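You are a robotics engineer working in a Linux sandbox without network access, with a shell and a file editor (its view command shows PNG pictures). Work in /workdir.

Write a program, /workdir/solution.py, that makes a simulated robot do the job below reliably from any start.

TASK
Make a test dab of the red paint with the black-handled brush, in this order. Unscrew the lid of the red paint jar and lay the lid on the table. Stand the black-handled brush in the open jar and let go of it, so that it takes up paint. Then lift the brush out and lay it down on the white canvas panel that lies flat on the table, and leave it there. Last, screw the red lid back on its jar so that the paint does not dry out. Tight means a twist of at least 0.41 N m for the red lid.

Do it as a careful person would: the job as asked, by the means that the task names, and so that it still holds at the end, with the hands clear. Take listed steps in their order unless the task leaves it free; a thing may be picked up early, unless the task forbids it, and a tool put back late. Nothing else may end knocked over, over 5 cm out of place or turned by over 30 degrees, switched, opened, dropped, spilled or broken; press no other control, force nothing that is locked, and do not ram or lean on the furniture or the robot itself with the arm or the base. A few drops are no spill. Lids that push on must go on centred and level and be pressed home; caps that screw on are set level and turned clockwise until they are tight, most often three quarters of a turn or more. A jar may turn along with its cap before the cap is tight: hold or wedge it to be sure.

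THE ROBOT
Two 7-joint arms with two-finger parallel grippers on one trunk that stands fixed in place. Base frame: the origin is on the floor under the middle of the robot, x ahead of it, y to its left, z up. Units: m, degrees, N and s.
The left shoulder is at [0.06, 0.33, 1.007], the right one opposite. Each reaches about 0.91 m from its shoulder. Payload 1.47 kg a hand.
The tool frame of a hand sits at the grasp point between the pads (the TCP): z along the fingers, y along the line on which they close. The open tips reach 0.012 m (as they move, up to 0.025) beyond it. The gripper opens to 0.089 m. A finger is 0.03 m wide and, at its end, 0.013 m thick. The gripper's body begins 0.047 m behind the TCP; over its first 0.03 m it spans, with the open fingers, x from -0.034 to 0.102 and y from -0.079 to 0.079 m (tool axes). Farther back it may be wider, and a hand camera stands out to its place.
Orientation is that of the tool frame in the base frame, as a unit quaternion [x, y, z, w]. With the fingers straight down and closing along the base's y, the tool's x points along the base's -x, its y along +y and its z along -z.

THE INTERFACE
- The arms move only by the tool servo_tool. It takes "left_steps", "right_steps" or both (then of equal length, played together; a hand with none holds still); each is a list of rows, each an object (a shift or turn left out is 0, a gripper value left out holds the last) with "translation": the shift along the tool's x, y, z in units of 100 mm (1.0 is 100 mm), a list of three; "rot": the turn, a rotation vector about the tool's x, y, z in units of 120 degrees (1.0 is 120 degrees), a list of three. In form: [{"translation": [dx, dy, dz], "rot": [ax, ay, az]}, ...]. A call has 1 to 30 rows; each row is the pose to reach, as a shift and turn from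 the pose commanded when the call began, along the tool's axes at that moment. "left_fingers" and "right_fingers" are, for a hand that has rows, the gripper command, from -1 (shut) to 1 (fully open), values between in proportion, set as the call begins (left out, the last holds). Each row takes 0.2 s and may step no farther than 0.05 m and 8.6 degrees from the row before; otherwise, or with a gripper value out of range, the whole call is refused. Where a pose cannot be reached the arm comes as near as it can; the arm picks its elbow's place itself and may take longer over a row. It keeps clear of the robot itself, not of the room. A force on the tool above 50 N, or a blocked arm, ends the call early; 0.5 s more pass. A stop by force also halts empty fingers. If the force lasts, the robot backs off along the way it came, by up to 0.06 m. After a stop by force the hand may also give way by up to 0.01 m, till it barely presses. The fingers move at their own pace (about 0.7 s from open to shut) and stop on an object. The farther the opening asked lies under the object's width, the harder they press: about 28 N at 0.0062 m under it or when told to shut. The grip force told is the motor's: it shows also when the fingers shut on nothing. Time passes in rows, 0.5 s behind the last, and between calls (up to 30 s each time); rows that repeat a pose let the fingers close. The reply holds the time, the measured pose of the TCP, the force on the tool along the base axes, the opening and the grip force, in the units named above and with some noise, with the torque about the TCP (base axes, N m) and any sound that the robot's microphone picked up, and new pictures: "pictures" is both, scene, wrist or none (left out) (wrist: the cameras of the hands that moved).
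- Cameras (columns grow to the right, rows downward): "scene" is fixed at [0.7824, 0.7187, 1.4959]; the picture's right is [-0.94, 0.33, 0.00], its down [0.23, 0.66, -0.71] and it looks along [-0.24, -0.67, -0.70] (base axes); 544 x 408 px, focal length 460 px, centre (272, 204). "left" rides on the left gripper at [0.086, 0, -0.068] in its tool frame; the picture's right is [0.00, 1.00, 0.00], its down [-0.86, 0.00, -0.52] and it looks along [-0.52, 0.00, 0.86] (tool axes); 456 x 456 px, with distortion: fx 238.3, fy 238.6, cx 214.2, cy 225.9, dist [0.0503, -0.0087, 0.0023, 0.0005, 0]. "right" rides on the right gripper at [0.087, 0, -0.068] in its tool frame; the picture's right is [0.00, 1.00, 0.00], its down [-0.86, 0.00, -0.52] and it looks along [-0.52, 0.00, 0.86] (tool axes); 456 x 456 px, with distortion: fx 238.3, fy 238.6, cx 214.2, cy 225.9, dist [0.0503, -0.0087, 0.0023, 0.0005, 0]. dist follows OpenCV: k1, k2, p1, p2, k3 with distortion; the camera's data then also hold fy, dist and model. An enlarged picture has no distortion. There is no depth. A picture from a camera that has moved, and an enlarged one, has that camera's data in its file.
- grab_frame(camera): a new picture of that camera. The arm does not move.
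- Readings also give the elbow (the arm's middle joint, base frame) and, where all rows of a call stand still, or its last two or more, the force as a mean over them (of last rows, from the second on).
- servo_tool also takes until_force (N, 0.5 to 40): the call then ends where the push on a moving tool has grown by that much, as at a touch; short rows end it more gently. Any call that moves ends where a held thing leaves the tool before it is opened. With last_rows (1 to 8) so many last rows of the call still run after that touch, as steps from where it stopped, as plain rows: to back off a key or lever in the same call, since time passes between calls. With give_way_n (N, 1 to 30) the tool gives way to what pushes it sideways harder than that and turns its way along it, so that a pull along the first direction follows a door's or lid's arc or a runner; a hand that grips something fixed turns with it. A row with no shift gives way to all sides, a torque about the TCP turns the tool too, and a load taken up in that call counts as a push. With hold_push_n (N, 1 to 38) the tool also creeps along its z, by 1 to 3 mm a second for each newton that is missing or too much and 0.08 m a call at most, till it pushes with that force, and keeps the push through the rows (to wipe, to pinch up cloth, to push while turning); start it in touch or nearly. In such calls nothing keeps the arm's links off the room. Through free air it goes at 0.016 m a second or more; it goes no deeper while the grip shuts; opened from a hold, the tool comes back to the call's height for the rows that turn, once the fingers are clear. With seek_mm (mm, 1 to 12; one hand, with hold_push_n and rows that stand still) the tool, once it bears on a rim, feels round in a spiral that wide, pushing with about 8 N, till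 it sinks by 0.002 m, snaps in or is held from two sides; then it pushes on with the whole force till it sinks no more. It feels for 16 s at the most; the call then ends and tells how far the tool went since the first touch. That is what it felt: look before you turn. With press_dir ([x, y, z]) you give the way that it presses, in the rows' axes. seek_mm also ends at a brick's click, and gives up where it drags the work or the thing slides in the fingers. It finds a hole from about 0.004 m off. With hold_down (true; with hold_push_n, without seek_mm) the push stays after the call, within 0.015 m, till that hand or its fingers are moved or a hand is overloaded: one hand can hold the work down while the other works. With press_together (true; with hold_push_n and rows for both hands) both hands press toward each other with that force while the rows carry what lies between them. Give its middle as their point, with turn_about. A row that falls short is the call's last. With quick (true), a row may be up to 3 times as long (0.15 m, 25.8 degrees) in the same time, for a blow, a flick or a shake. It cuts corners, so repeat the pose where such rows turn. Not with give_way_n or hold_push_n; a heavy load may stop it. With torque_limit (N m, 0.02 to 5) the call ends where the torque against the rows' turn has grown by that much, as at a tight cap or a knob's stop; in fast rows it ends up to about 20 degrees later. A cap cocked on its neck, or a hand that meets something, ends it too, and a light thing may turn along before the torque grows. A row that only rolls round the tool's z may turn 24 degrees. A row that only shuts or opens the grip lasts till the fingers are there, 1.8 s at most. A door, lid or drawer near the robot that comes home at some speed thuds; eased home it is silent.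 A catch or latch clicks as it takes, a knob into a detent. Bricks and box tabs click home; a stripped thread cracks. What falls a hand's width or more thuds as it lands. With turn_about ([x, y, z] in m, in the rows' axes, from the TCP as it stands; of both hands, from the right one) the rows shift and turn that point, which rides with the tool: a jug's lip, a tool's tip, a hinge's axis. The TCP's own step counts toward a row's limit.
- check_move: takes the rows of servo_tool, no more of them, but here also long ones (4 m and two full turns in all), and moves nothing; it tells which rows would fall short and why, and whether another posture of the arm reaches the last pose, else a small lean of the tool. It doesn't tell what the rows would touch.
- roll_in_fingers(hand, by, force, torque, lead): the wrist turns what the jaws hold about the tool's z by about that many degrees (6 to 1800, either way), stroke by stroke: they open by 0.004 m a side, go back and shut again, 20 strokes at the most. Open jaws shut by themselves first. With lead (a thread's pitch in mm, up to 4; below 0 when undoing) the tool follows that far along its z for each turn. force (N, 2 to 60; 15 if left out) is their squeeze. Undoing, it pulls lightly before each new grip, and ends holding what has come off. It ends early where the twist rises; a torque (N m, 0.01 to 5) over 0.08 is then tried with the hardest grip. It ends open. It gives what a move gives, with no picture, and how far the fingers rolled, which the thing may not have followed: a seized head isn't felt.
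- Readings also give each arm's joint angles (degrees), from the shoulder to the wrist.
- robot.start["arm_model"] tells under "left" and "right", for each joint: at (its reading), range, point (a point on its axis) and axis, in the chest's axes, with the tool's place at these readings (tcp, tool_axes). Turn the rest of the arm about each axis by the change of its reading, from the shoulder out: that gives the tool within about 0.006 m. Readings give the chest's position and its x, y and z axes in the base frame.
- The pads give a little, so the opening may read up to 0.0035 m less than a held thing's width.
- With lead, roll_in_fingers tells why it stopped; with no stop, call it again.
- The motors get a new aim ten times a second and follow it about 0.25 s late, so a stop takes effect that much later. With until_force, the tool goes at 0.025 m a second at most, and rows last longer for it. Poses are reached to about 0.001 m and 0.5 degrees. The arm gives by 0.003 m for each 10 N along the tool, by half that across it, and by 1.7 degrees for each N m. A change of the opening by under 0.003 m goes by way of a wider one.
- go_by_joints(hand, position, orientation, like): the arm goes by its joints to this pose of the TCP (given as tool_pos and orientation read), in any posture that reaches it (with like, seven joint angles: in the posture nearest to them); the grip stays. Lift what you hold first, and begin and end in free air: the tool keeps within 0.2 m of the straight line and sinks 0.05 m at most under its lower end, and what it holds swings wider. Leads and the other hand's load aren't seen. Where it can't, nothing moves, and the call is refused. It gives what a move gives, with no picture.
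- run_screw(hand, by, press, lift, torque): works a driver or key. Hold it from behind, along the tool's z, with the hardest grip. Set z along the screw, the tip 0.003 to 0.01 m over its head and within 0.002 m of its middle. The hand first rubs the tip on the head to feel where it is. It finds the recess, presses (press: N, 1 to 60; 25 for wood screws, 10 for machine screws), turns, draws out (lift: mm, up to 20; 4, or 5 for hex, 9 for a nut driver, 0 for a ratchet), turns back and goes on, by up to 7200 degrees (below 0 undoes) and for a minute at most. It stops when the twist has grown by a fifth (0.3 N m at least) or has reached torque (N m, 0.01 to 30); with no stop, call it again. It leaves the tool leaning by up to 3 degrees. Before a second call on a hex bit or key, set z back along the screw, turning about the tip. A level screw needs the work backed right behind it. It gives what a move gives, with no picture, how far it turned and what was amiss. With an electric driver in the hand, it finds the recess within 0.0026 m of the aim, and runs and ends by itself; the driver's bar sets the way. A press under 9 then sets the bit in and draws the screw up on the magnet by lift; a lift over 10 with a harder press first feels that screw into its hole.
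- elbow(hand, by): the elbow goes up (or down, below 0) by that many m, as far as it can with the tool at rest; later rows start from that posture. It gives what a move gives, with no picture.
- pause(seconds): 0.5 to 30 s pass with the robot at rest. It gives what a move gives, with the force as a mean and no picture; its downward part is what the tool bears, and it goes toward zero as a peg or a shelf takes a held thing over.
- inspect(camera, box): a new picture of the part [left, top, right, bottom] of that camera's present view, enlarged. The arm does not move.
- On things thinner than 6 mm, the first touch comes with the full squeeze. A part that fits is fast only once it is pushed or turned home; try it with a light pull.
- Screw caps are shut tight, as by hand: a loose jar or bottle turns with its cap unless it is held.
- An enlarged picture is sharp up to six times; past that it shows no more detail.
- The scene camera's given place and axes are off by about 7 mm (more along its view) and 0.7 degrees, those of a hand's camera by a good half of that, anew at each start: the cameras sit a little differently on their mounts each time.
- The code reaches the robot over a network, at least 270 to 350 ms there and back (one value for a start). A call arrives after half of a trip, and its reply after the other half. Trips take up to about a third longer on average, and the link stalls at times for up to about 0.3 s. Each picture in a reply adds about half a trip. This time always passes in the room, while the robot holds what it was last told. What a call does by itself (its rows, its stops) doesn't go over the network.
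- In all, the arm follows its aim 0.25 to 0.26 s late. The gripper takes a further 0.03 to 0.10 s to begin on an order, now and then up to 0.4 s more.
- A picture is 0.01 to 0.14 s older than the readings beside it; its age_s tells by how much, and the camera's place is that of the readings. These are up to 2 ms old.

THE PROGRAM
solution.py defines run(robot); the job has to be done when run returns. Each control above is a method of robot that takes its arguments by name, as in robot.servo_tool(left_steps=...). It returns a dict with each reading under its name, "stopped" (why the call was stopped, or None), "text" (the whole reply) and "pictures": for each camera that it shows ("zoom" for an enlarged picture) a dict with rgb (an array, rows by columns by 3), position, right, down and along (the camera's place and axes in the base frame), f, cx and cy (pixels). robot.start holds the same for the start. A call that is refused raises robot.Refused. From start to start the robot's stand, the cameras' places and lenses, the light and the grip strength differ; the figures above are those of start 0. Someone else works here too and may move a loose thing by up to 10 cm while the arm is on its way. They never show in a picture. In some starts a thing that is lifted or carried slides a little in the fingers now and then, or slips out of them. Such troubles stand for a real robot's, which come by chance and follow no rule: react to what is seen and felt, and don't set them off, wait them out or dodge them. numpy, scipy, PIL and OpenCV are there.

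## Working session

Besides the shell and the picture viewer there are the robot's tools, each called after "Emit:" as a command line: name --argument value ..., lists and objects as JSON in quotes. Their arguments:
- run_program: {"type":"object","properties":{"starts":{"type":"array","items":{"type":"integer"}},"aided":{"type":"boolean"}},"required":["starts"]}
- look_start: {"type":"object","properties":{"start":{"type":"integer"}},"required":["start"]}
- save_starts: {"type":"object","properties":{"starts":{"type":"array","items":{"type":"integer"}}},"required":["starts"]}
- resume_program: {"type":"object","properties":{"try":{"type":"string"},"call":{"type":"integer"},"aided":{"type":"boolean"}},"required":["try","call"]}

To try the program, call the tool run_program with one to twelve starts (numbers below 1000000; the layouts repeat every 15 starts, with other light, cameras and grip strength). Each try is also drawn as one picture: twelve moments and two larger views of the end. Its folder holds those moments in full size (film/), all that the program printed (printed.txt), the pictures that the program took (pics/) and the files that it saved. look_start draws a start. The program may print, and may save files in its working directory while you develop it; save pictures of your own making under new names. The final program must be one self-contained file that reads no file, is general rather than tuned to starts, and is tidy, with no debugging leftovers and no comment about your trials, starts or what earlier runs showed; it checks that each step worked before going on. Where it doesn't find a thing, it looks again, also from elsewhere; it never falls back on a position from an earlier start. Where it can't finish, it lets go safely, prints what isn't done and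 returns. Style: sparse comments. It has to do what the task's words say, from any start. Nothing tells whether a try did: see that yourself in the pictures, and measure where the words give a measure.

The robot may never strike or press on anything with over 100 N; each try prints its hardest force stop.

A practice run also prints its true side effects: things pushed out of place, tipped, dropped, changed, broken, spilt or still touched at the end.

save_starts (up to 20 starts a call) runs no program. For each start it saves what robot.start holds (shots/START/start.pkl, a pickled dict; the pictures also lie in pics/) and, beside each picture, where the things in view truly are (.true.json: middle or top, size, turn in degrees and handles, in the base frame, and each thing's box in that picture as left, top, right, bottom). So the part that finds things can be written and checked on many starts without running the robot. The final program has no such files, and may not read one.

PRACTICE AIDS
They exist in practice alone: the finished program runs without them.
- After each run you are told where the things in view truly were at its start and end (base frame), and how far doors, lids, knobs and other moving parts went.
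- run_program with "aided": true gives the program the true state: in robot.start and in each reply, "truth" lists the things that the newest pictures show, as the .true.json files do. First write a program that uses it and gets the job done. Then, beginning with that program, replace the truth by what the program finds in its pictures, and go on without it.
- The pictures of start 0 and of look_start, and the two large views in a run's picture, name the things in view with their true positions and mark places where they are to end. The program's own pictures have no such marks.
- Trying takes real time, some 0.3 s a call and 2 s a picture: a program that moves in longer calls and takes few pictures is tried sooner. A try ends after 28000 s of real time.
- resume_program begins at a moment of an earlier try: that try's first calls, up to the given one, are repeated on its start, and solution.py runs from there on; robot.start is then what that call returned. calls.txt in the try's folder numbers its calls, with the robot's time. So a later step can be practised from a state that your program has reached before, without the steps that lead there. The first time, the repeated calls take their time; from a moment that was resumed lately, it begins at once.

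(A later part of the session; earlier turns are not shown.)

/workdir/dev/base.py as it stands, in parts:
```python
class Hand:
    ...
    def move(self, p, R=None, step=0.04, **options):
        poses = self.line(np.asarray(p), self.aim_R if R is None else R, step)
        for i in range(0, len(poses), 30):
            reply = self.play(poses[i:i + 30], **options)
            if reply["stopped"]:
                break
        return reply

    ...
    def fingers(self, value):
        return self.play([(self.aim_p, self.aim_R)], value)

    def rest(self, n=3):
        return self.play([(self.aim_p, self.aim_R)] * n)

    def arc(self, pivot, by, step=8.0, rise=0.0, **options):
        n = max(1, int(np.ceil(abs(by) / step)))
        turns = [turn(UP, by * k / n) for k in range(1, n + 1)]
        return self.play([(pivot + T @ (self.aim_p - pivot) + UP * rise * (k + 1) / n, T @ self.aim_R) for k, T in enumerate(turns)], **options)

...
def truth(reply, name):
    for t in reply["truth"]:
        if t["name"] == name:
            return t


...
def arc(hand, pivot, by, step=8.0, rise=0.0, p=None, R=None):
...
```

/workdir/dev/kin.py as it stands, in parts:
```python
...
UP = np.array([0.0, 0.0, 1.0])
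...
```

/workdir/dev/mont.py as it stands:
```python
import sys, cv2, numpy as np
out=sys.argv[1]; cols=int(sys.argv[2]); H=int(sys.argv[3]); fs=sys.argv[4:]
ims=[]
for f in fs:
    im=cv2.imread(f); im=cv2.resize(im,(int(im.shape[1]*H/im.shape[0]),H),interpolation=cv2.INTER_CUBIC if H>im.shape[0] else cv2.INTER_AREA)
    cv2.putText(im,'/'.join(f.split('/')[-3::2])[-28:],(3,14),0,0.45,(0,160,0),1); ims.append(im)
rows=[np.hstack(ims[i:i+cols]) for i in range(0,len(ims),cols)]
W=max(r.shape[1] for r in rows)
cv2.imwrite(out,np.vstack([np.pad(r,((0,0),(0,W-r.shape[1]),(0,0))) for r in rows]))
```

```bash
cd /workdir; d=$(ls -d runs/* | tail -1); echo $d; tail -1 $d/calls.txt; sed -e 's/ q=\[[^]]*\]//' -e "s/'stops so far: 1'//" $d/printed.txt | cut -c1-200 | head -42;  python3 dev/mont.py tmp/a.png 5 330 $(ls $d/pics/*zoom.png | tail -2)
```

```text
runs/010_start3
204 330.6 s servo_tool
[206.2] right p=[0.6295, 0.0696, 0.8187] gap=0.0885 g=0.1 F=[0.8, 0.5, -0.1] T=[-0.01, 0.05, 0.01] stop= ['stops so far: 1, the hardest at 50 N']
[207.4] right p=[0.6293, 0.0779, 0.8107] gap=0.0885 g=0.1 F=[-0.1, -0.9, -0.4] T=[0.01, 0.02, 0.02] stop= ['stops so far: 1, the hardest at 50 N']
[209.4] right p=[0.6293, 0.0775, 0.7793] gap=0.0885 g=0.1 F=[-0.7, 0.0, -0.4] T=[0.03, -0.03, -0.01] stop= ['stops so far: 1, the hardest at 50 N']
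[212.6] right p=[0.6466, 0.1355, 0.781] gap=0.0885 g=0.0 F=[0.1, 0.0, -0.2] T=[0.02, 0.02, -0.02] stop= ['stops so far: 1, the hardest at 50 N']
[214.5] right p=[0.6467, 0.1351, 0.7809] gap=0.053 g=27.9 F=[-0.5, -0.1, -0.6] T=[0.0, 0.0, -0.03] stop= ['stops so far: 1, the hardest at 50 N']
   TRUTH [([0.649, 0.143, 0.781], -80.0, 0), ([0.549, 0.235, 0.756], 179.0, 0)] 0.053 [0.0, 0.0, -0.03]
[216.0] left p=[0.6479, 0.1536, 0.8743] gap=0.0 g=22.0 F=[-0.2, 0.4, 0.4] T=[0.01, 0.01, 0.0] stop= ['stops so far: 1, the hardest at 50 N']
   TRUTH [([0.649, 0.143, 0.781], -80.0, 0), ([0.549, 0.235, 0.756], 179.0, 0)] 0.053 [-0.02, 0.02, 0.01]
[217.7] left p=[0.7486, 0.0599, 0.8735] gap=0.0 g=21.6 F=[0.0, -0.6, -0.1] T=[-0.03, -0.04, -0.01] stop= ['stops so far: 1, the hardest at 50 N']
[219.1] left p=[0.7488, 0.0602, 0.8742] gap=0.0 g=21.6 F=[-0.1, 0.2, -1.1] T=[0.0, -0.01, 0.02] stop= ['stops so far: 1, the hardest at 50 N']
   TRUTH [([0.649, 0.143, 0.781], -80.0, 0), ([0.549, 0.235, 0.756], 179.0, 0)] 0.053 [-0.01, -0.04, 0.01]
[224.5] left p=[0.7469, 0.0613, 0.8479] gap=0.0 g=21.5 F=[-0.3, -0.6, 0.0] T=[0.01, -0.02, -0.03] stop= ['stops so far: 1, the hardest at 50 N']
   TRUTH [([0.649, 0.143, 0.781], -80.0, 0), ([0.549, 0.235, 0.756], 179.0, 0)] 0.053 [0.01, 0.03, 0.04]
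[225.5] left p=[0.7469, 0.0613, 0.8457] gap=0.0 g=21.9 F=[-0.1, -0.4, -0.5] T=[-0.01, 0.03, -0.02] stop= ['stops so far: 1, the hardest at 50 N']
[228.3] left p=[0.6934, 0.022, 0.8459] gap=0.0 g=21.7 F=[-0.1, 0.1, 0.9] T=[0.01, 0.03, 0.01] stop= ['stops so far: 1, the hardest at 50 N']
   TRUTH [([0.649, 0.143, 0.781], -80.0, 0), ([0.549, 0.235, 0.756], 179.0, 0)] 0.053 [0.02, 0.0, -0.01]
[230.7] left p=[0.6644, 0.0233, 0.8496] gap=0.0 g=21.3 F=[29.7, 1.4, -5.0] T=[0.03, -0.64, 0.04] stop= ['left hand out of reach, approached as far as the arm can: row 8 (row 8: the arm would meet the 
   TRUTH [([0.635, 0.148, 0.782], -84.0, 2), ([0.549, 0.235, 0.756], 179.0, 0)] 0.053 [-0.44, -1.42, -3.48]
[231.7] left p=[0.6643, 0.0232, 0.8495] gap=0.0 g=21.9 F=[28.8, 2.0, -4.2] T=[0.03, -0.66, 0.02] stop= ['left hand out of reach, approached as far as the arm can: row 1 (row 1: the arm would meet the 
   TRUTH [([0.635, 0.149, 0.782], -84.0, 2), ([0.549, 0.235, 0.756], 179.0, 0)] 0.053 [-0.38, -1.39, -3.48]
[233.4] left p=[0.6507, 0.0142, 0.8493] gap=0.0711 g=0.1 F=[2.8, 0.2, 2.8] T=[-0.01, 0.08, 0.06] stop= ['stops so far: 1, the hardest at 50 N']
[236.6] left p=[0.7768, 0.1439, 0.8462] gap=0.0686 g=0.0 F=[-0.3, -0.1, -0.2] T=[0.0, 0.02, -0.01] stop= ['stops so far: 1, the hardest at 50 N']
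[238.2] left p=[0.7768, 0.1437, 0.8462] gap=0.0001 g=22.5 F=[0.9, -0.2, -0.7] T=[0.0, 0.02, -0.02] stop= ['stops so far: 1, the hardest at 50 N']
[241.0] left p=[0.7597, 0.0799, 0.8453] gap=0.0001 g=23.3 F=[0.1, -0.4, 0.5] T=[0.04, -0.01, 0.0] stop= ['stops so far: 1, the hardest at 50 N']
   TRUTH [([0.649, 0.143, 0.781], -80.0, 1), ([0.549, 0.235, 0.756], 179.0, 0)] 0.053 [0.04, -0.03, -0.05]
[243.9] left p=[0.7139, 0.0322, 0.8454] gap=0.0001 g=22.6 F=[0.2, -0.4, 0.9] T=[0.02, 0.03, 0.01] stop= ['stops so far: 1, the hardest at 50 N']
   TRUTH [([0.649, 0.143, 0.781], -80.0, 1), ([0.549, 0.235, 0.756], 179.0, 0)] 0.053 [0.04, -0.02, -0.01]
[246.7] left p=[0.6647, 0.0223, 0.8503] gap=0.0001 g=21.9 F=[28.8, 1.8, -3.9] T=[0.02, -0.59, 0.0] stop= ['stops so far: 1, the hardest at 50 N']
   TRUTH [([0.635, 0.149, 0.782], -84.0, 2), ([0.549, 0.235, 0.756], 179.0, 0)] 0.053 [-0.28, -1.43, -3.46]
[250.0] left p=[0.678, 0.0235, 0.8571] gap=0.0709 g=0.1 F=[1.9, -0.2, 2.1] T=[-0.02, 0.08, 0.01] stop= ["left hand out of reach, approached as far as the arm can: row 1 (row 1: the arm can't take that
[253.2] left p=[0.7396, 0.1607, 0.8453] gap=0.0693 g=0.1 F=[0.6, -0.4, 0.1] T=[0.02, 0.01, 0.01] stop= ['stops so far: 1, the hardest at 50 N']
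[254.8] left p=[0.7396, 0.161, 0.8449] gap=0.0001 g=22.7 F=[0.0, 0.4, 0.0] T=[0.01, -0.01, -0.04] stop= ['stops so far: 1, the hardest at 50 N']
[257.6] left p=[0.7364, 0.1138, 0.8454] gap=0.0001 g=22.1 F=[0.1, -0.4, 0.6] T=[0.01, 0.01, 0.0] stop= ['stops so far: 1, the hardest at 50 N']
   TRUTH [([0.649, 0.143, 0.781], -80.0, 1), ([0.549, 0.235, 0.756], 179.0, 0)] 0.053 [0.09, 0.01, -0.03]
[260.4] left p=[0.7105, 0.0759, 0.8443] gap=0.0001 g=22.8 F=[-0.8, 0.2, -0.6] T=[0.0, 0.04, 0.02] stop= ['stops so far: 1, the hardest at 50 N']
   TRUTH [([0.649, 0.143, 0.781], -80.0, 1), ([0.549, 0.235, 0.756], 179.0, 0)] 0.053 [0.06, -0.06, -0.02]
[263.2] left p=[0.6764, 0.0589, 0.8458] gap=0.0001 g=22.2 F=[20.7, -2.7, -3.6] T=[0.5, 0.0, 0.22] stop= ['stops so far: 1, the hardest at 50 N']
   TRUTH [([0.639, 0.15, 0.782], -82.0, 3), ([0.549, 0.235, 0.756], 179.0, 0)] 0.053 [-0.79, -1.46, -1.98]
[265.4] left p=[0.6853, 0.0624, 0.8449] gap=0.0656 g=0.0 F=[25.5, -4.3, -10.2] T=[0.0, -0.19, 0.05] stop= ['stops so far: 1, the hardest at 50 N']
[268.6] left p=[0.7133, 0.1676, 0.8415] gap=0.0688 g=0.1 F=[-0.2, -0.7, -0.1] T=[0.02, 0.0, -0.02] stop= ['stops so far: 1, the hardest at 50 N']
[270.3] left p=[0.7132, 0.1684, 0.8406] gap=0.0001 g=21.9 F=[0.5, -0.1, -0.9] T=[0.0, -0.03, 0.0] stop= ['stops so far: 1, the hardest at 50 N']
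[273.1] left p=[0.7175, 0.1347, 0.8408] gap=0.0001 g=22.7 F=[0.4, 0.2, 0.5] T=[0.03, 0.0, 0.0] stop= ['stops so far: 1, the hardest at 50 N']
```

View /workdir/tmp/a.png

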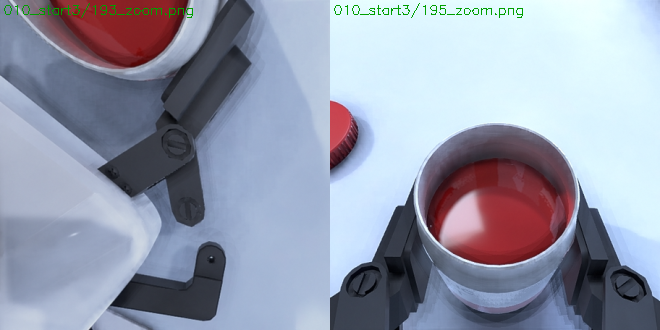

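```bash
cd /workdir; grep -n " 100\.\| 98\.9" runs/007_start3/calls.txt; cat > dev/e10.py <<'EOF'


def tr(r):
    print("   TRUTH", [(t["centre"], t["yaw"], t["tilt"]) for t in r["truth"] if "red" in t["name"]], r["right_finger_gap"], r["right_torque"])
    return r


def run(robot):
    L, Rh = Hand(robot, "left"), Hand(robot, "right")
    assert L.gap > 0.05
    r = tr(L.rest())
    j, l = np.array(truth(r, "jar of red paint")["centre"]), np.array(truth(r, "red lid")["centre"])
    assert np.linalg.norm(j - l) < 0.07
    base = L.aim_p + (j - l) * [1, 1, 0] - 0.012 * UP
    for off in ([0.006, 0], [0.004, 0], [0.003, 0], [0.002, 0], [0, -0.003], [0, 0]):
        L.move(base + np.r_[off, 0])
        tr(L.move(L.aim_p - 0.02 * UP, step=0.002, until_force=5))
        tr(L.move(L.aim_p - 0.003 * UP))
        if off != [0, 0]:
            tr(L.move(base + np.r_[off, 0], step=0.005, until_force=8))
    c = j * [1, 1, 0] + 0.81 * UP
    for k in range(6):
        for i in range(3):
            r = tr(L.arc(c, -30, step=4, rise=-0.0003, torque_limit=0.3))
            if r["stopped"]:
                break
        if r["stopped"]:
            break
        L.fingers(0.55)
        L.arc(c, 90)
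        L.fingers(-1)
    for i in range(8):
        r = tr(L.arc(c, -2, step=1))
    tr(L.fingers(0.55))
EOF
cat dev/kin.py dev/base.py dev/e10.py > solution.py
```

```text
64:64 98.9 s servo_tool
65:65 100.5 s servo_tool
66:66 100.9 s grab_frame
```

Emit:
resume_program --try "007_start3" --call 65 --aided true

```text
start 3: the program ran to its end; ended at 179 s after 48 calls; force stops 0; side effects: red jar is still touched; picture: runs/011_start3/film.png
truly, at the start (base frame, m): jar of red paint middle [0.65, 0.15, 0.781], turned -90.0 degrees; paint brush middle [0.65, 0.3, 0.753], turned -90.0 degrees; small canvas panel middle [0.68, -0.16, 0.752], turned -90.0 degrees; red lid middle [0.65, 0.15, 0.809], turned -90.0 degrees
truly, at the end (base frame, m): jar of red paint middle [0.649, 0.146, 0.781], turned -80.0 degrees; paint brush middle [0.65, 0.3, 0.753], turned -90.0 degrees; small canvas panel middle [0.68, -0.16, 0.752], turned -90.0 degrees; red lid middle [0.649, 0.146, 0.809], turned -43.0 degrees
 in row 5 (left hand): the torque grew by the amount asked; the comm []
   TRUTH [([0.649, 0.146, 0.781], -77.0, 0), ([0.649, 0.146, 0.809], -29.0, 0)] 0.0535 [-0.01, 0.05, 0.28]
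[167.8] left p=[0.6535, 0.1504, 0.8245] gap=0.0575 g=27.5 F=[0.5, -0.2, 0.3] T=[-0.01, -0.02, 0.16] q=[12.6, 41.6, 1.8, 80.7, 8.7, 63.0, 55.1] stop= []
   TRUTH [([0.649, 0.146, 0.781], -78.0, 0), ([0.649, 0.146, 0.809], -30.0, 0)] 0.0535 [-0.01, 0.02, -0.15]
[169.0] left p=[0.6541, 0.1504, 0.8243] gap=0.0575 g=28.0 F=[1.0, 0.2, -0.1] T=[-0.03, 0.01, 0.44] q=[12.4, 41.9, 2.0, 80.0, 8.3, 63.5, 53.6] stop= []
   TRUTH [([0.65, 0.146, 0.781], -79.0, 0), ([0.649, 0.146, 0.809], -32.0, 0)] 0.0535 [0.01, 0.03, -0.43]
[171.0] left p=[0.6543, 0.1506, 0.8246] gap=0.0575 g=27.7 F=[-0.7, 0.0, -0.7] T=[-0.03, -0.04, 0.46] q=[12.3, 42.1, 2.3, 79.5, 7.9, 64.0, 52.0] stop= []
   TRUTH [([0.65, 0.146, 0.781], -79.0, 0), ([0.65, 0.146, 0.81], -34.0, 0)] 0.0535 [-0.02, -0.02, -0.44]
[172.2] left p=[0.6539, 0.1507, 0.8247] gap=0.0575 g=27.5 F=[1.6, 0.0, -0.2] T=[-0.01, -0.01, 0.49] q=[12.2, 42.2, 2.5, 79.4, 7.5, 64.2, 50.5] stop= []
   TRUTH [([0.649, 0.147, 0.781], -80.0, 0), ([0.649, 0.147, 0.81], -36.0, 0)] 0.0535 [-0.01, -0.03, -0.49]
[173.4] left p=[0.6544, 0.1499, 0.8244] gap=0.0575 g=27.8 F=[0.5, 0.0, -0.9] T=[-0.03, 0.01, 0.59] q=[12.1, 42.6, 2.8, 78.7, 7.0, 64.7, 48.9] stop= []
   TRUTH [([0.65, 0.146, 0.781], -81.0, 0), ([0.649, 0.146, 0.809], -38.0, 0)] 0.0535 [0.01, -0.03, -0.54]
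[174.6] left p=[0.6545, 0.1499, 0.8245] gap=0.0575 g=27.9 F=[0.0, -1.2, 0.4] T=[-0.01, -0.02, 0.64] q=[12.0, 42.9, 3.0, 78.2, 6.6, 65.2, 47.4] stop= []
   TRUTH [([0.65, 0.146, 0.781], -81.0, 0), ([0.649, 0.146, 0.809], -40.0, 0)] 0.0535 [0.0, -0.03, -0.64]
[175.8] left p=[0.6546, 0.1497, 0.8247] gap=0.0575 g=27.4 F=[0.4, -1.4, 0.3] T=[0.0, -0.03, 0.69] q=[11.9, 43.2, 3.3, 77.6, 6.1, 65.7, 45.7] stop= []
   TRUTH [([0.65, 0.146, 0.781], -81.0, 0), ([0.649, 0.146, 0.81], -42.0, 0)] 0.0535 [-0.02, 0.01, -0.62]
[177.0] left p=[0.6547, 0.1494, 0.8246] gap=0.0575 g=27.7 F=[0.4, -0.5, -0.9] T=[0.02, 0.0, 0.71] q=[11.8, 43.4, 3.6, 77.1, 5.7, 66.2, 44.2] stop= []
   TRUTH [([0.65, 0.146, 0.781], -82.0, 0), ([0.649, 0.146, 0.809], -44.0, 0)] 0.0535 [0.02, -0.01, -0.71]
[179.0] left p=[0.6548, 0.1493, 0.8247] gap=0.0687 g=0.1 F=[0.0, -0.5, 0.6] T=[0.04, 0.02, -0.01] q=[11.7, 43.7, 3.8, 76.7, 5.3, 66.6, 42.9] stop= []
   TRUTH [([0.649, 0.146, 0.781], -80.0, 0), ([0.649, 0.146, 0.809], -43.0, 0)] 0.0535 [0.02, 0.09, 0.01]
```

```bash
cd /workdir; d=$(ls -d runs/* | tail -1); echo $d; tail -1 $d/calls.txt; sed -e 's/ q=\[[^]]*\]//' -e 's/ gap=[^F]*/ /' -e 's/stopped in row/row/' $d/printed.txt | cut -c1-130 | head -76
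```

```text
runs/011_start3
113 179.0 s servo_tool
[100.6] left p=[0.6498, 0.1507, 0.8552] F=[-0.4, -0.3, 1.0] T=[-0.01, -0.01, -0.01] stop= []
   TRUTH [([0.65, 0.146, 0.781], -77.0, 0), ([0.653, 0.146, 0.837], -136.0, 0)] 0.0535 [0.06, 0.01, 0.0]
[101.7] left p=[0.654, 0.1497, 0.8447] F=[0.9, 0.1, -1.0] T=[-0.01, 0.02, 0.05] stop= []
[103.6] left p=[0.6532, 0.1507, 0.8365] F=[0.6, 0.9, 0.3] T=[0.01, 0.0, -0.02] stop=row 6 (left hand): the force on the tool chang
   TRUTH [([0.65, 0.146, 0.781], -77.0, 0), ([0.656, 0.146, 0.818], -136.0, 0)] 0.0535 [0.02, -0.01, 0.0]
[104.6] left p=[0.6535, 0.1506, 0.8363] F=[-1.7, 0.1, 3.6] T=[0.12, 0.04, 0.02] stop= []
   TRUTH [([0.65, 0.146, 0.781], -77.0, 0), ([0.656, 0.146, 0.818], -136.0, 0)] 0.0535 [0.01, 0.04, -0.04]
[105.8] left p=[0.6526, 0.1509, 0.8434] F=[0.1, 0.0, -0.1] T=[0.0, 0.01, 0.06] stop= []
   TRUTH [([0.65, 0.146, 0.781], -77.0, 0), ([0.655, 0.146, 0.825], -136.0, 0)] 0.0535 [0.03, -0.04, 0.01]
[106.8] left p=[0.6505, 0.1505, 0.8433] F=[0.7, -0.2, 0.0] T=[-0.02, -0.02, -0.01] stop= []
[109.1] left p=[0.6513, 0.1502, 0.8365] F=[-0.3, 0.5, 0.9] T=[-0.01, -0.01, 0.0] stop=row 7 (left hand): the force on the tool cha
   TRUTH [([0.65, 0.146, 0.781], -77.0, 0), ([0.654, 0.146, 0.818], -136.0, 0)] 0.0535 [0.02, -0.05, -0.02]
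[110.1] left p=[0.6509, 0.1501, 0.8364] F=[0.4, 0.5, 3.8] T=[0.08, 0.05, -0.02] stop= []
   TRUTH [([0.65, 0.146, 0.781], -77.0, 0), ([0.654, 0.146, 0.818], -136.0, 0)] 0.0535 [0.03, -0.04, -0.02]
[111.3] left p=[0.65, 0.1518, 0.842] F=[0.3, 0.4, -1.1] T=[0.01, 0.01, -0.01] stop= []
   TRUTH [([0.65, 0.146, 0.781], -77.0, 0), ([0.653, 0.147, 0.824], -136.0, 0)] 0.0535 [0.0, 0.0, -0.01]
[112.3] left p=[0.6489, 0.1516, 0.8424] F=[-0.5, 0.8, -0.6] T=[0.01, -0.02, -0.04] stop= []
[114.5] left p=[0.6496, 0.1512, 0.8366] F=[1.3, 0.1, -0.1] T=[0.02, 0.0, -0.02] stop=row 7 (left hand): the force on the tool chan
   TRUTH [([0.65, 0.146, 0.781], -77.0, 0), ([0.652, 0.147, 0.818], -136.0, 0)] 0.0535 [0.02, -0.02, 0.03]
[115.5] left p=[0.6499, 0.1511, 0.8365] F=[-1.8, 1.4, 5.1] T=[0.07, 0.1, -0.03] stop= []
   TRUTH [([0.65, 0.146, 0.781], -77.0, 0), ([0.653, 0.147, 0.818], -136.0, 0)] 0.0535 [0.01, 0.0, -0.01]
[116.7] left p=[0.6497, 0.1505, 0.8428] F=[0.0, 0.4, -0.4] T=[0.02, -0.01, 0.0] stop= []
   TRUTH [([0.65, 0.146, 0.781], -77.0, 0), ([0.652, 0.146, 0.824], -136.0, 0)] 0.0535 [0.01, -0.01, 0.02]
[117.7] left p=[0.6487, 0.1502, 0.8423] F=[0.2, -0.1, -0.7] T=[0.0, 0.0, 0.02] stop= []
[119.9] left p=[0.6492, 0.1508, 0.8365] F=[-0.1, 0.3, 0.6] T=[0.0, 0.04, -0.01] stop=row 7 (left hand): the force on the tool chan
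   TRUTH [([0.65, 0.146, 0.781], -77.0, 0), ([0.652, 0.146, 0.818], -136.0, 0)] 0.0535 [-0.01, -0.03, -0.03]
[120.9] left p=[0.6493, 0.1507, 0.8364] F=[-0.6, 0.9, 3.6] T=[0.01, 0.09, -0.01] stop= []
   TRUTH [([0.65, 0.146, 0.781], -77.0, 0), ([0.652, 0.146, 0.818], -136.0, 0)] 0.0535 [0.06, -0.03, -0.02]
[122.1] left p=[0.6473, 0.1505, 0.8431] F=[0.5, -0.6, 0.2] T=[0.01, -0.02, 0.0] stop= []
   TRUTH [([0.65, 0.146, 0.781], -77.0, 0), ([0.65, 0.146, 0.825], -136.0, 0)] 0.0535 [-0.02, -0.02, 0.0]
[123.1] left p=[0.6455, 0.1464, 0.8433] F=[-0.3, 0.7, 0.3] T=[0.0, -0.01, 0.02] stop= []
[125.4] left p=[0.6459, 0.1474, 0.8364] F=[0.2, -0.2, 0.5] T=[0.02, -0.02, -0.01] stop=row 7 (left hand): the force on the tool ch
   TRUTH [([0.65, 0.146, 0.781], -77.0, 0), ([0.649, 0.143, 0.818], -136.0, 0)] 0.0535 [-0.01, -0.02, 0.02]
[126.5] left p=[0.6463, 0.1473, 0.8363] F=[-0.7, 0.5, 4.6] T=[0.07, 0.02, 0.01] stop= []
   TRUTH [([0.65, 0.146, 0.781], -77.0, 0), ([0.649, 0.143, 0.818], -136.0, 0)] 0.0535 [0.0, -0.05, -0.03]
[127.7] left p=[0.6471, 0.1479, 0.8434] F=[0.4, -0.6, 0.5] T=[0.0, 0.02, -0.02] stop= []
   TRUTH [([0.65, 0.146, 0.781], -77.0, 0), ([0.65, 0.143, 0.825], -136.0, 0)] 0.0535 [0.02, -0.04, 0.0]
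[128.7] left p=[0.6467, 0.15, 0.8435] F=[-0.2, -0.4, 0.5] T=[-0.04, 0.01, -0.01] stop= []
[131.6] left p=[0.6471, 0.1502, 0.8295] F=[-0.4, 0.5, 0.3] T=[0.01, -0.01, -0.03] stop=row 10 (left hand): the force on the tool c
   TRUTH [([0.65, 0.146, 0.781], -77.0, 0), ([0.65, 0.146, 0.811], -136.0, 0)] 0.0535 [0.03, 0.03, 0.01]
[132.6] left p=[0.6471, 0.1503, 0.8295] F=[-2.2, -0.5, 4.0] T=[0.0, 0.08, 0.03] stop= []
   TRUTH [([0.65, 0.146, 0.781], -77.0, 0), ([0.65, 0.146, 0.811], -136.0, 0)] 0.0535 [-0.02, 0.03, 0.01]
[135.0] left p=[0.65, 0.1513, 0.8295] F=[-1.1, -1.7, 4.7] T=[-0.04, 0.07, 0.07] stop= []
   TRUTH [([0.65, 0.146, 0.781], -77.0, 0), ([0.65, 0.146, 0.811], -166.0, 0)] 0.0535 [-0.01, 0.01, -0.05]
[137.4] left p=[0.6526, 0.1505, 0.8293] F=[-0.5, -0.6, 4.6] T=[-0.05, 0.1, 0.03] stop= []
   TRUTH [([0.65, 0.146, 0.781], -77.0, 0), ([0.65, 0.146, 0.811], 164.0, 0)] 0.0535 [0.0, 0.01, -0.01]
[139.8] left p=[0.6544, 0.1486, 0.8291] F=[-0.7, -0.9, 4.0] T=[0.05, 0.06, 0.04] stop= []
   TRUTH [([0.65, 0.146, 0.781], -77.0, 0), ([0.65, 0.146, 0.811], 134.0, 0)] 0.0535 [0.07, 0.04, -0.04]
[141.5] left p=[0.6542, 0.1486, 0.829] F=[0.7, 0.2, -0.3] T=[-0.01, -0.01, 0.02] stop= []
[144.7] left p=[0.6472, 0.1511, 0.8272] F=[-0.1, -0.3, -0.2] T=[0.01, 0.0, 0.0] stop= []
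[146.4] left p=[0.6466, 0.1508, 0.8261] F=[0.6, 0.1, 0.0] T=[-0.02, -0.02, 0.0] stop= []
[148.8] left p=[0.6495, 0.1519, 0.8257] F=[0.7, -1.2, -0.4] T=[-0.02, -0.01, 0.04] stop= []
   TRUTH [([0.65, 0.146, 0.781], -77.0, 0), ([0.65, 0.146, 0.81], 104.0, 0)] 0.0535 [0.0, -0.04, -0.04]
[151.2] left p=[0.6525, 0.151, 0.8255] F=[0.3, 0.5, 2.9] T=[0.03, 0.04, 0.04] stop= []
   TRUTH [([0.65, 0.146, 0.781], -77.0, 0), ([0.65, 0.146, 0.81], 74.0, 0)] 0.0535 [-0.01, -0.03, -0.05]
[153.6] left p=[0.6545, 0.1496, 0.8252] F=[0.9, -0.8, 2.6] T=[0.04, 0.01, 0.08] stop= []
   TRUTH [([0.649, 0.146, 0.781], -77.0, 0), ([0.649, 0.146, 0.81], 44.0, 0)] 0.0535 [-0.03, 0.02, -0.03]
[154.8] left p=[0.6541, 0.1491, 0.8244] F=[0.2, -0.5, 0.1] T=[0.0, 0.0, 0.01] stop= []
[158.2] left p=[0.6461, 0.1511, 0.8249] F=[0.0, 0.5, -0.1] T=[-0.03, 0.0, 0.01] stop= []
[159.9] left p=[0.6463, 0.1511, 0.825] F=[-0.2, 0.2, 0.4] T=[0.01, 0.0, 0.02] stop= []
[162.3] left p=[0.6491, 0.1523, 0.8247] F=[0.0, 1.6, 3.2] T=[-0.02, 0.01, 0.08] stop= []
   TRUTH [([0.649, 0.146, 0.781], -77.0, 0), ([0.649, 0.146, 0.81], 14.0, 0)] 0.0535 [-0.05, -0.03, -0.07]
[164.7] left p=[0.6528, 0.1512, 0.8244] F=[0.6, 0.3, 2.4] T=[0.02, 0.03, 0.0] stop= []
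   TRUTH [([0.649, 0.146, 0.781], -77.0, 0), ([0.649, 0.146, 0.809], -16.0, 0)] 0.0535 [-0.05, 0.04, -0.03]
[166.6] left p=[0.6531, 0.1505, 0.8245] F=[1.0, -0.3, 1.2] T=[0.0, -0.04, -0.29] stop=row 5 (left hand): the torque grew by the am
   TRUTH [([0.649, 0.146, 0.781], -77.0, 0), ([0.649, 0.146, 0.809], -29.0, 0)] 0.0535 [-0.01, 0.05, 0.28]
[167.8] left p=[0.6535, 0.1504, 0.8245] F=[0.5, -0.2, 0.3] T=[-0.01, -0.02, 0.16] stop= []
   TRUTH [([0.649, 0.146, 0.781], -78.0, 0), ([0.649, 0.146, 0.809], -30.0, 0)] 0.0535 [-0.01, 0.02, -0.15]
[169.0] left p=[0.6541, 0.1504, 0.8243] F=[1.0, 0.2, -0.1] T=[-0.03, 0.01, 0.44] stop= []
   TRUTH [([0.65, 0.146, 0.781], -79.0, 0), ([0.649, 0.146, 0.809], -32.0, 0)] 0.0535 [0.01, 0.03, -0.43]
[171.0] left p=[0.6543, 0.1506, 0.8246] F=[-0.7, 0.0, -0.7] T=[-0.03, -0.04, 0.46] stop= []
   TRUTH [([0.65, 0.146, 0.781], -79.0, 0), ([0.65, 0.146, 0.81], -34.0, 0)] 0.0535 [-0.02, -0.02, -0.44]
[172.2] left p=[0.6539, 0.1507, 0.8247] F=[1.6, 0.0, -0.2] T=[-0.01, -0.01, 0.49] stop= []
   TRUTH [([0.649, 0.147, 0.781], -80.0, 0), ([0.649, 0.147, 0.81], -36.0, 0)] 0.0535 [-0.01, -0.03, -0.49]
[173.4] left p=[0.6544, 0.1499, 0.8244] F=[0.5, 0.0, -0.9] T=[-0.03, 0.01, 0.59] stop= []
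   TRUTH [([0.65, 0.146, 0.781], -81.0, 0), ([0.649, 0.146, 0.809], -38.0, 0)] 0.0535 [0.01, -0.03, -0.54]
```

```bash
cd /workdir
cat > dev/motion.py <<'EOF'
"""Test dab of red paint: open the jar, dip the brush, lay it on the panel, close the jar."""
import cv2
import numpy as np
from scipy import ndimage
from scipy.optimize import least_squares
from scipy.spatial.transform import Rotation as Rot

UP = np.array([0.0, 0.0, 1.0])
FLAT = np.array([1.0, 1.0, 0.0])

# Sizes of the things, in m.
JAR_HEIGHT, JAR_RADIUS, MOUTH_RADIUS = 0.062, 0.0275, 0.0255
LID_RADIUS, LID_HEIGHT, SHUT_HEIGHT = 0.029, 0.012, 0.065
BRUSH_LENGTH, FERRULE_END, BRUSH_RADIUS = 0.175, 0.045, 0.0032
PANEL_SIZE, PANEL_HEIGHT = (0.254, 0.203), 0.004

FULL_GAP, FINGER_WIDTH = 0.0888, 0.03


class Trouble(Exception):
    """A step did not work; the message says what was seen or felt."""


def norm(v):
    return float(np.linalg.norm(v))


def unit(v):
    return np.asarray(v, float) / norm(v)


def sin(deg):
    return np.sin(np.radians(deg))


def cos(deg):
    return np.cos(np.radians(deg))


def heading(deg):
    return np.array([cos(deg), sin(deg), 0.0])


def azimuth(v):
    return float(np.degrees(np.arctan2(v[1], v[0])))


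def wrap(deg, middle=0.0):
    return middle + (deg - middle + 180) % 360 - 180


def lean(az, tilt):
    """Tool axes: the camera's side faces az, and the hand leans to that side by tilt."""
    x = heading(az) * cos(tilt) - UP * sin(tilt)
    z = -heading(az) * sin(tilt) - UP * cos(tilt)
    return np.column_stack([x, np.cross(z, x), z])


def tip_reach(gap):
    """How far the fingertips reach beyond the TCP at this opening."""
    return np.sqrt(0.055 ** 2 - (0.0355 - (FULL_GAP - gap) / 2) ** 2) - 0.030


def segment_distance(p, a, b):
    p, a, b = p * FLAT, a * FLAT, b * FLAT
    return norm(a + (b - a) * np.clip((p - a) @ (b - a) / ((b - a) @ (b - a)), 0, 1) - p)


class Hand:
    """One arm. A pose is (position, az, tilt), as in lean()."""

    def __init__(self, robot, name):
        self.robot, self.name = robot, name
        self.shoulder = np.array(robot.start["chest position"]) + robot.start["arm_model"][name]["point"][0]
        self.other = None
        self.read(robot.start)
        self.resync()

    def read(self, reply):
        n = self.name
        self.p = np.array(reply[n + "_tool_pos"])
        self.R = Rot.from_quat(reply[n + "_orientation"]).as_matrix()
        self.gap = reply[n + "_finger_gap"]
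        self.force = np.array(reply.get(n + "_mean force", reply[n + "_force"]))
        self.torque = np.array(reply[n + "_torque"])

    def resync(self):
        self.aim, self.aim_R = self.p, self.R

    def update(self, reply):
        for hand in (self, self.other):
            hand.read(reply)
            if norm(hand.aim - hand.p) > 0.004 + 0.0012 * norm(hand.force):
                hand.resync()

    def bearing(self, p):
        return azimuth(p - self.shoulder)

    def pose(self):
        az = wrap(azimuth(np.cross(UP, self.aim_R[:, 1])), self.bearing(self.aim))
        tilt = np.degrees(np.arctan2(-self.aim_R[:, 2] @ heading(az), -self.aim_R[2, 2]))
        return self.aim, az, float(tilt)

    def rows(self, poses):
        return [{"translation": (self.aim_R.T @ (p - self.aim) / 0.1).tolist(),
                 "rot": (Rot.from_matrix(self.aim_R.T @ lean(az, tilt)).as_rotvec(degrees=True) / 120).tolist()}
                for p, az, tilt in poses]

    def path(self, start, end, step, angle):
        (p0, az0, tilt0), (p1, az1, tilt1) = start, end
        az1 = wrap(az1, self.bearing(p1))
        n = int(np.ceil(max(norm(p1 - p0) / step, np.hypot(az1 - az0, tilt1 - tilt0) / angle, 1e-6)))
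        parts = np.arange(1, n + 1) / n
        if n > 2 and step > 0.01:
            parts = np.r_[0.3 / n, parts[:-1], 1 - 0.3 / n, 1]
        return [(p0 + (p1 - p0) * f, az0 + (az1 - az0) * f, tilt0 + (tilt1 - tilt0) * f) for f in parts]

    def can_reach(self, *poses, spare=0.012):
        """Whether the arm can go through these poses, with some reach to spare."""
        way = [self.pose()]
        for p, az, tilt in poses:
            way += self.path(way[-1], (p + spare * heading(self.bearing(p)), az, tilt), 0.01 / 1e-2, 60)
        text = self.robot.check_move(**{self.name + "_steps": self.rows(way[1:31])})["text"]
        debug("check", self.name, text[:150])  #DEV
        return "every row is in reach" in text

    def play(self, poses, gap=None, **options):
        """Runs the poses; returns False if the arm stopped on the way."""
        while poses:
            count = next((i for i, (_, az, _) in enumerate(poses[:30]) if abs(wrap(az - self.pose()[1])) > 140), 30)
            part, poses = poses[:count], poses[count:]
            options[self.name + "_steps"] = self.rows(part)
            if gap is not None:
                options[self.name + "_fingers"] = float(2 * gap / FULL_GAP - 1)
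            reply = self.robot.servo_tool(pictures="none", **options)
            self.aim, self.aim_R = part[-1][0], lean(*part[-1][1:])
            self.update(reply)
            self.stopped = reply["stopped"]
            log(self, reply)  #DEV
            if self.stopped or "hold_push_n" in options:
                self.resync()
            if self.stopped:
                return False
        return True

    def go(self, p, az=None, tilt=None, step=0.04, **options):
        now = self.pose()
        end = (np.asarray(p), now[1] if az is None else az, now[2] if tilt is None else tilt)
        return self.play(self.path(now, end, step, 7.5), **options)

    def move(self, p, az=None, tilt=None, **options):
        """A move through free air that has to arrive."""
        if not self.go(p, az, tilt, **options) or norm(self.p - p) > 0.012:
            raise Trouble(f"the {self.name} hand did not arrive ({self.stopped or 'out of reach'})")

    def rise(self, z, **options):
        if self.aim[2] < z - 0.002:
            self.move(self.aim * FLAT + z * UP, **options)

    def settle(self, p, within=0.0006):
        for _ in range(3):
            if norm(p - self.p) < within:
                break
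            self.aim = self.p + 0.3 * (self.aim - self.p) * (norm(p - self.p) < 0.0015)
            self.go(p)

    def wait(self, rows=4):
        return self.play([self.pose()] * rows)

    def grip(self, gap):
        self.play([self.pose()], gap=gap)

    def turn(self, axis, by, step=7.5, rise=0.0, **options):
        """Turns the hand about the upright line through the point axis."""
        p, az, tilt = self.pose()
        n = int(np.ceil(abs(by) / step))
        poses = [(axis + Rot.from_euler("z", by * f, degrees=True).apply(p - axis) + UP * rise * f, az + by * f, tilt)
                 for f in np.arange(1, n + 1) / n]
        return self.play(poses, **options)

    def swing(self, p, az, tilt, wrist):
        """Goes by the joints, into the elbow-up posture with these wrist angles."""
        sign = 1 if self.name == "right" else -1
        like = [sign * self.bearing(p), 15, 0, 100, *wrist]
        reply = self.robot.go_by_joints(hand=self.name, position=p.tolist(), like=like,
                                        orientation=Rot.from_matrix(lean(az, tilt)).as_quat().tolist())
        self.aim, self.aim_R = p, lean(az, tilt)
        self.update(reply)
        log(self, reply)  #DEV
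        if norm(self.p - p) > 0.012:
            raise Trouble(f"the {self.name} hand did not arrive ({reply['stopped']})")
EOF
python3 - <<'EOF'
import sys; sys.path.insert(0,'/workdir/dev')
from motion import *
R=lean(75,10); print(azimuth(np.cross(UP,R[:,1])), [round(tip_reach(g),4) for g in (0.0888,0.072,0.057,0.03,0.005)])
EOF
cat > dev/aid.py <<'EOF'


import pickle, time as _time
_n = [0]
_last = {}


def debug(*a):
    print(" ", *[np.round(x, 4).tolist() if isinstance(x, np.ndarray) else round(x, 4) if isinstance(x, float) else x for x in a])


def log(hand, r):
    n = hand.name
    extra = [l[:140] for l in r["text"].split("\n") if not l.startswith(("left_", "right_", "chest", "clock", "stopped", "stops so")) and "joints allow" not in l]
    _, az, tilt = hand.pose()
    print(f"[{r['clock']:.1f}] {n[0]} {r[n+'_tool_pos']} az={az:.0f},{tilt:.0f} gap={r[n+'_finger_gap']} g={r[n+'_grip_force']} F={np.round(hand.force,1).tolist()} Tz={r[n+'_torque'][2]} q={[round(x) for x in r[n+'_joint angles']]} {(r['stopped'] or '')[11:90]} {extra or ''}")
    watch(r)


def watch(r):
    for t in r.get("truth", []):
        if t["name"] in ("jar of red paint", "red lid", "paint brush", "small canvas panel"):
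            old = _last.get(t["name"])
            now = (t["centre"], t["yaw"], t["tilt"])
            if old is None or norm(np.subtract(old[0][0], now[0])) > 0.0015 or abs(wrap(old[0][1] - now[1])) > 2 or abs(old[0][2] - now[2]) > 1:
                print("      T", t["name"], *now)
                _last[t["name"]] = (now, t)
            else:
                _last[t["name"]] = (old[0], t)


def true(name):
    return _last[name][1]


def record(tag, cam, pic, reply, hands):
    watch(reply)
    _n[0] += 1
    d = dict(tag=tag, cam=cam, pic=pic, truth={k: v[1] for k, v in _last.items()}, hands={h.name: (h.p, h.R, h.gap) for h in hands}, keys=list(reply))
    pickle.dump(d, open(f"look_{_n[0]:03d}_{tag}.pkl", "wb"))
EOF
```

```text
75.0 [np.float64(0.012), np.float64(0.0179), np.float64(0.0214), np.float64(0.0247), np.float64(0.0246)]
```

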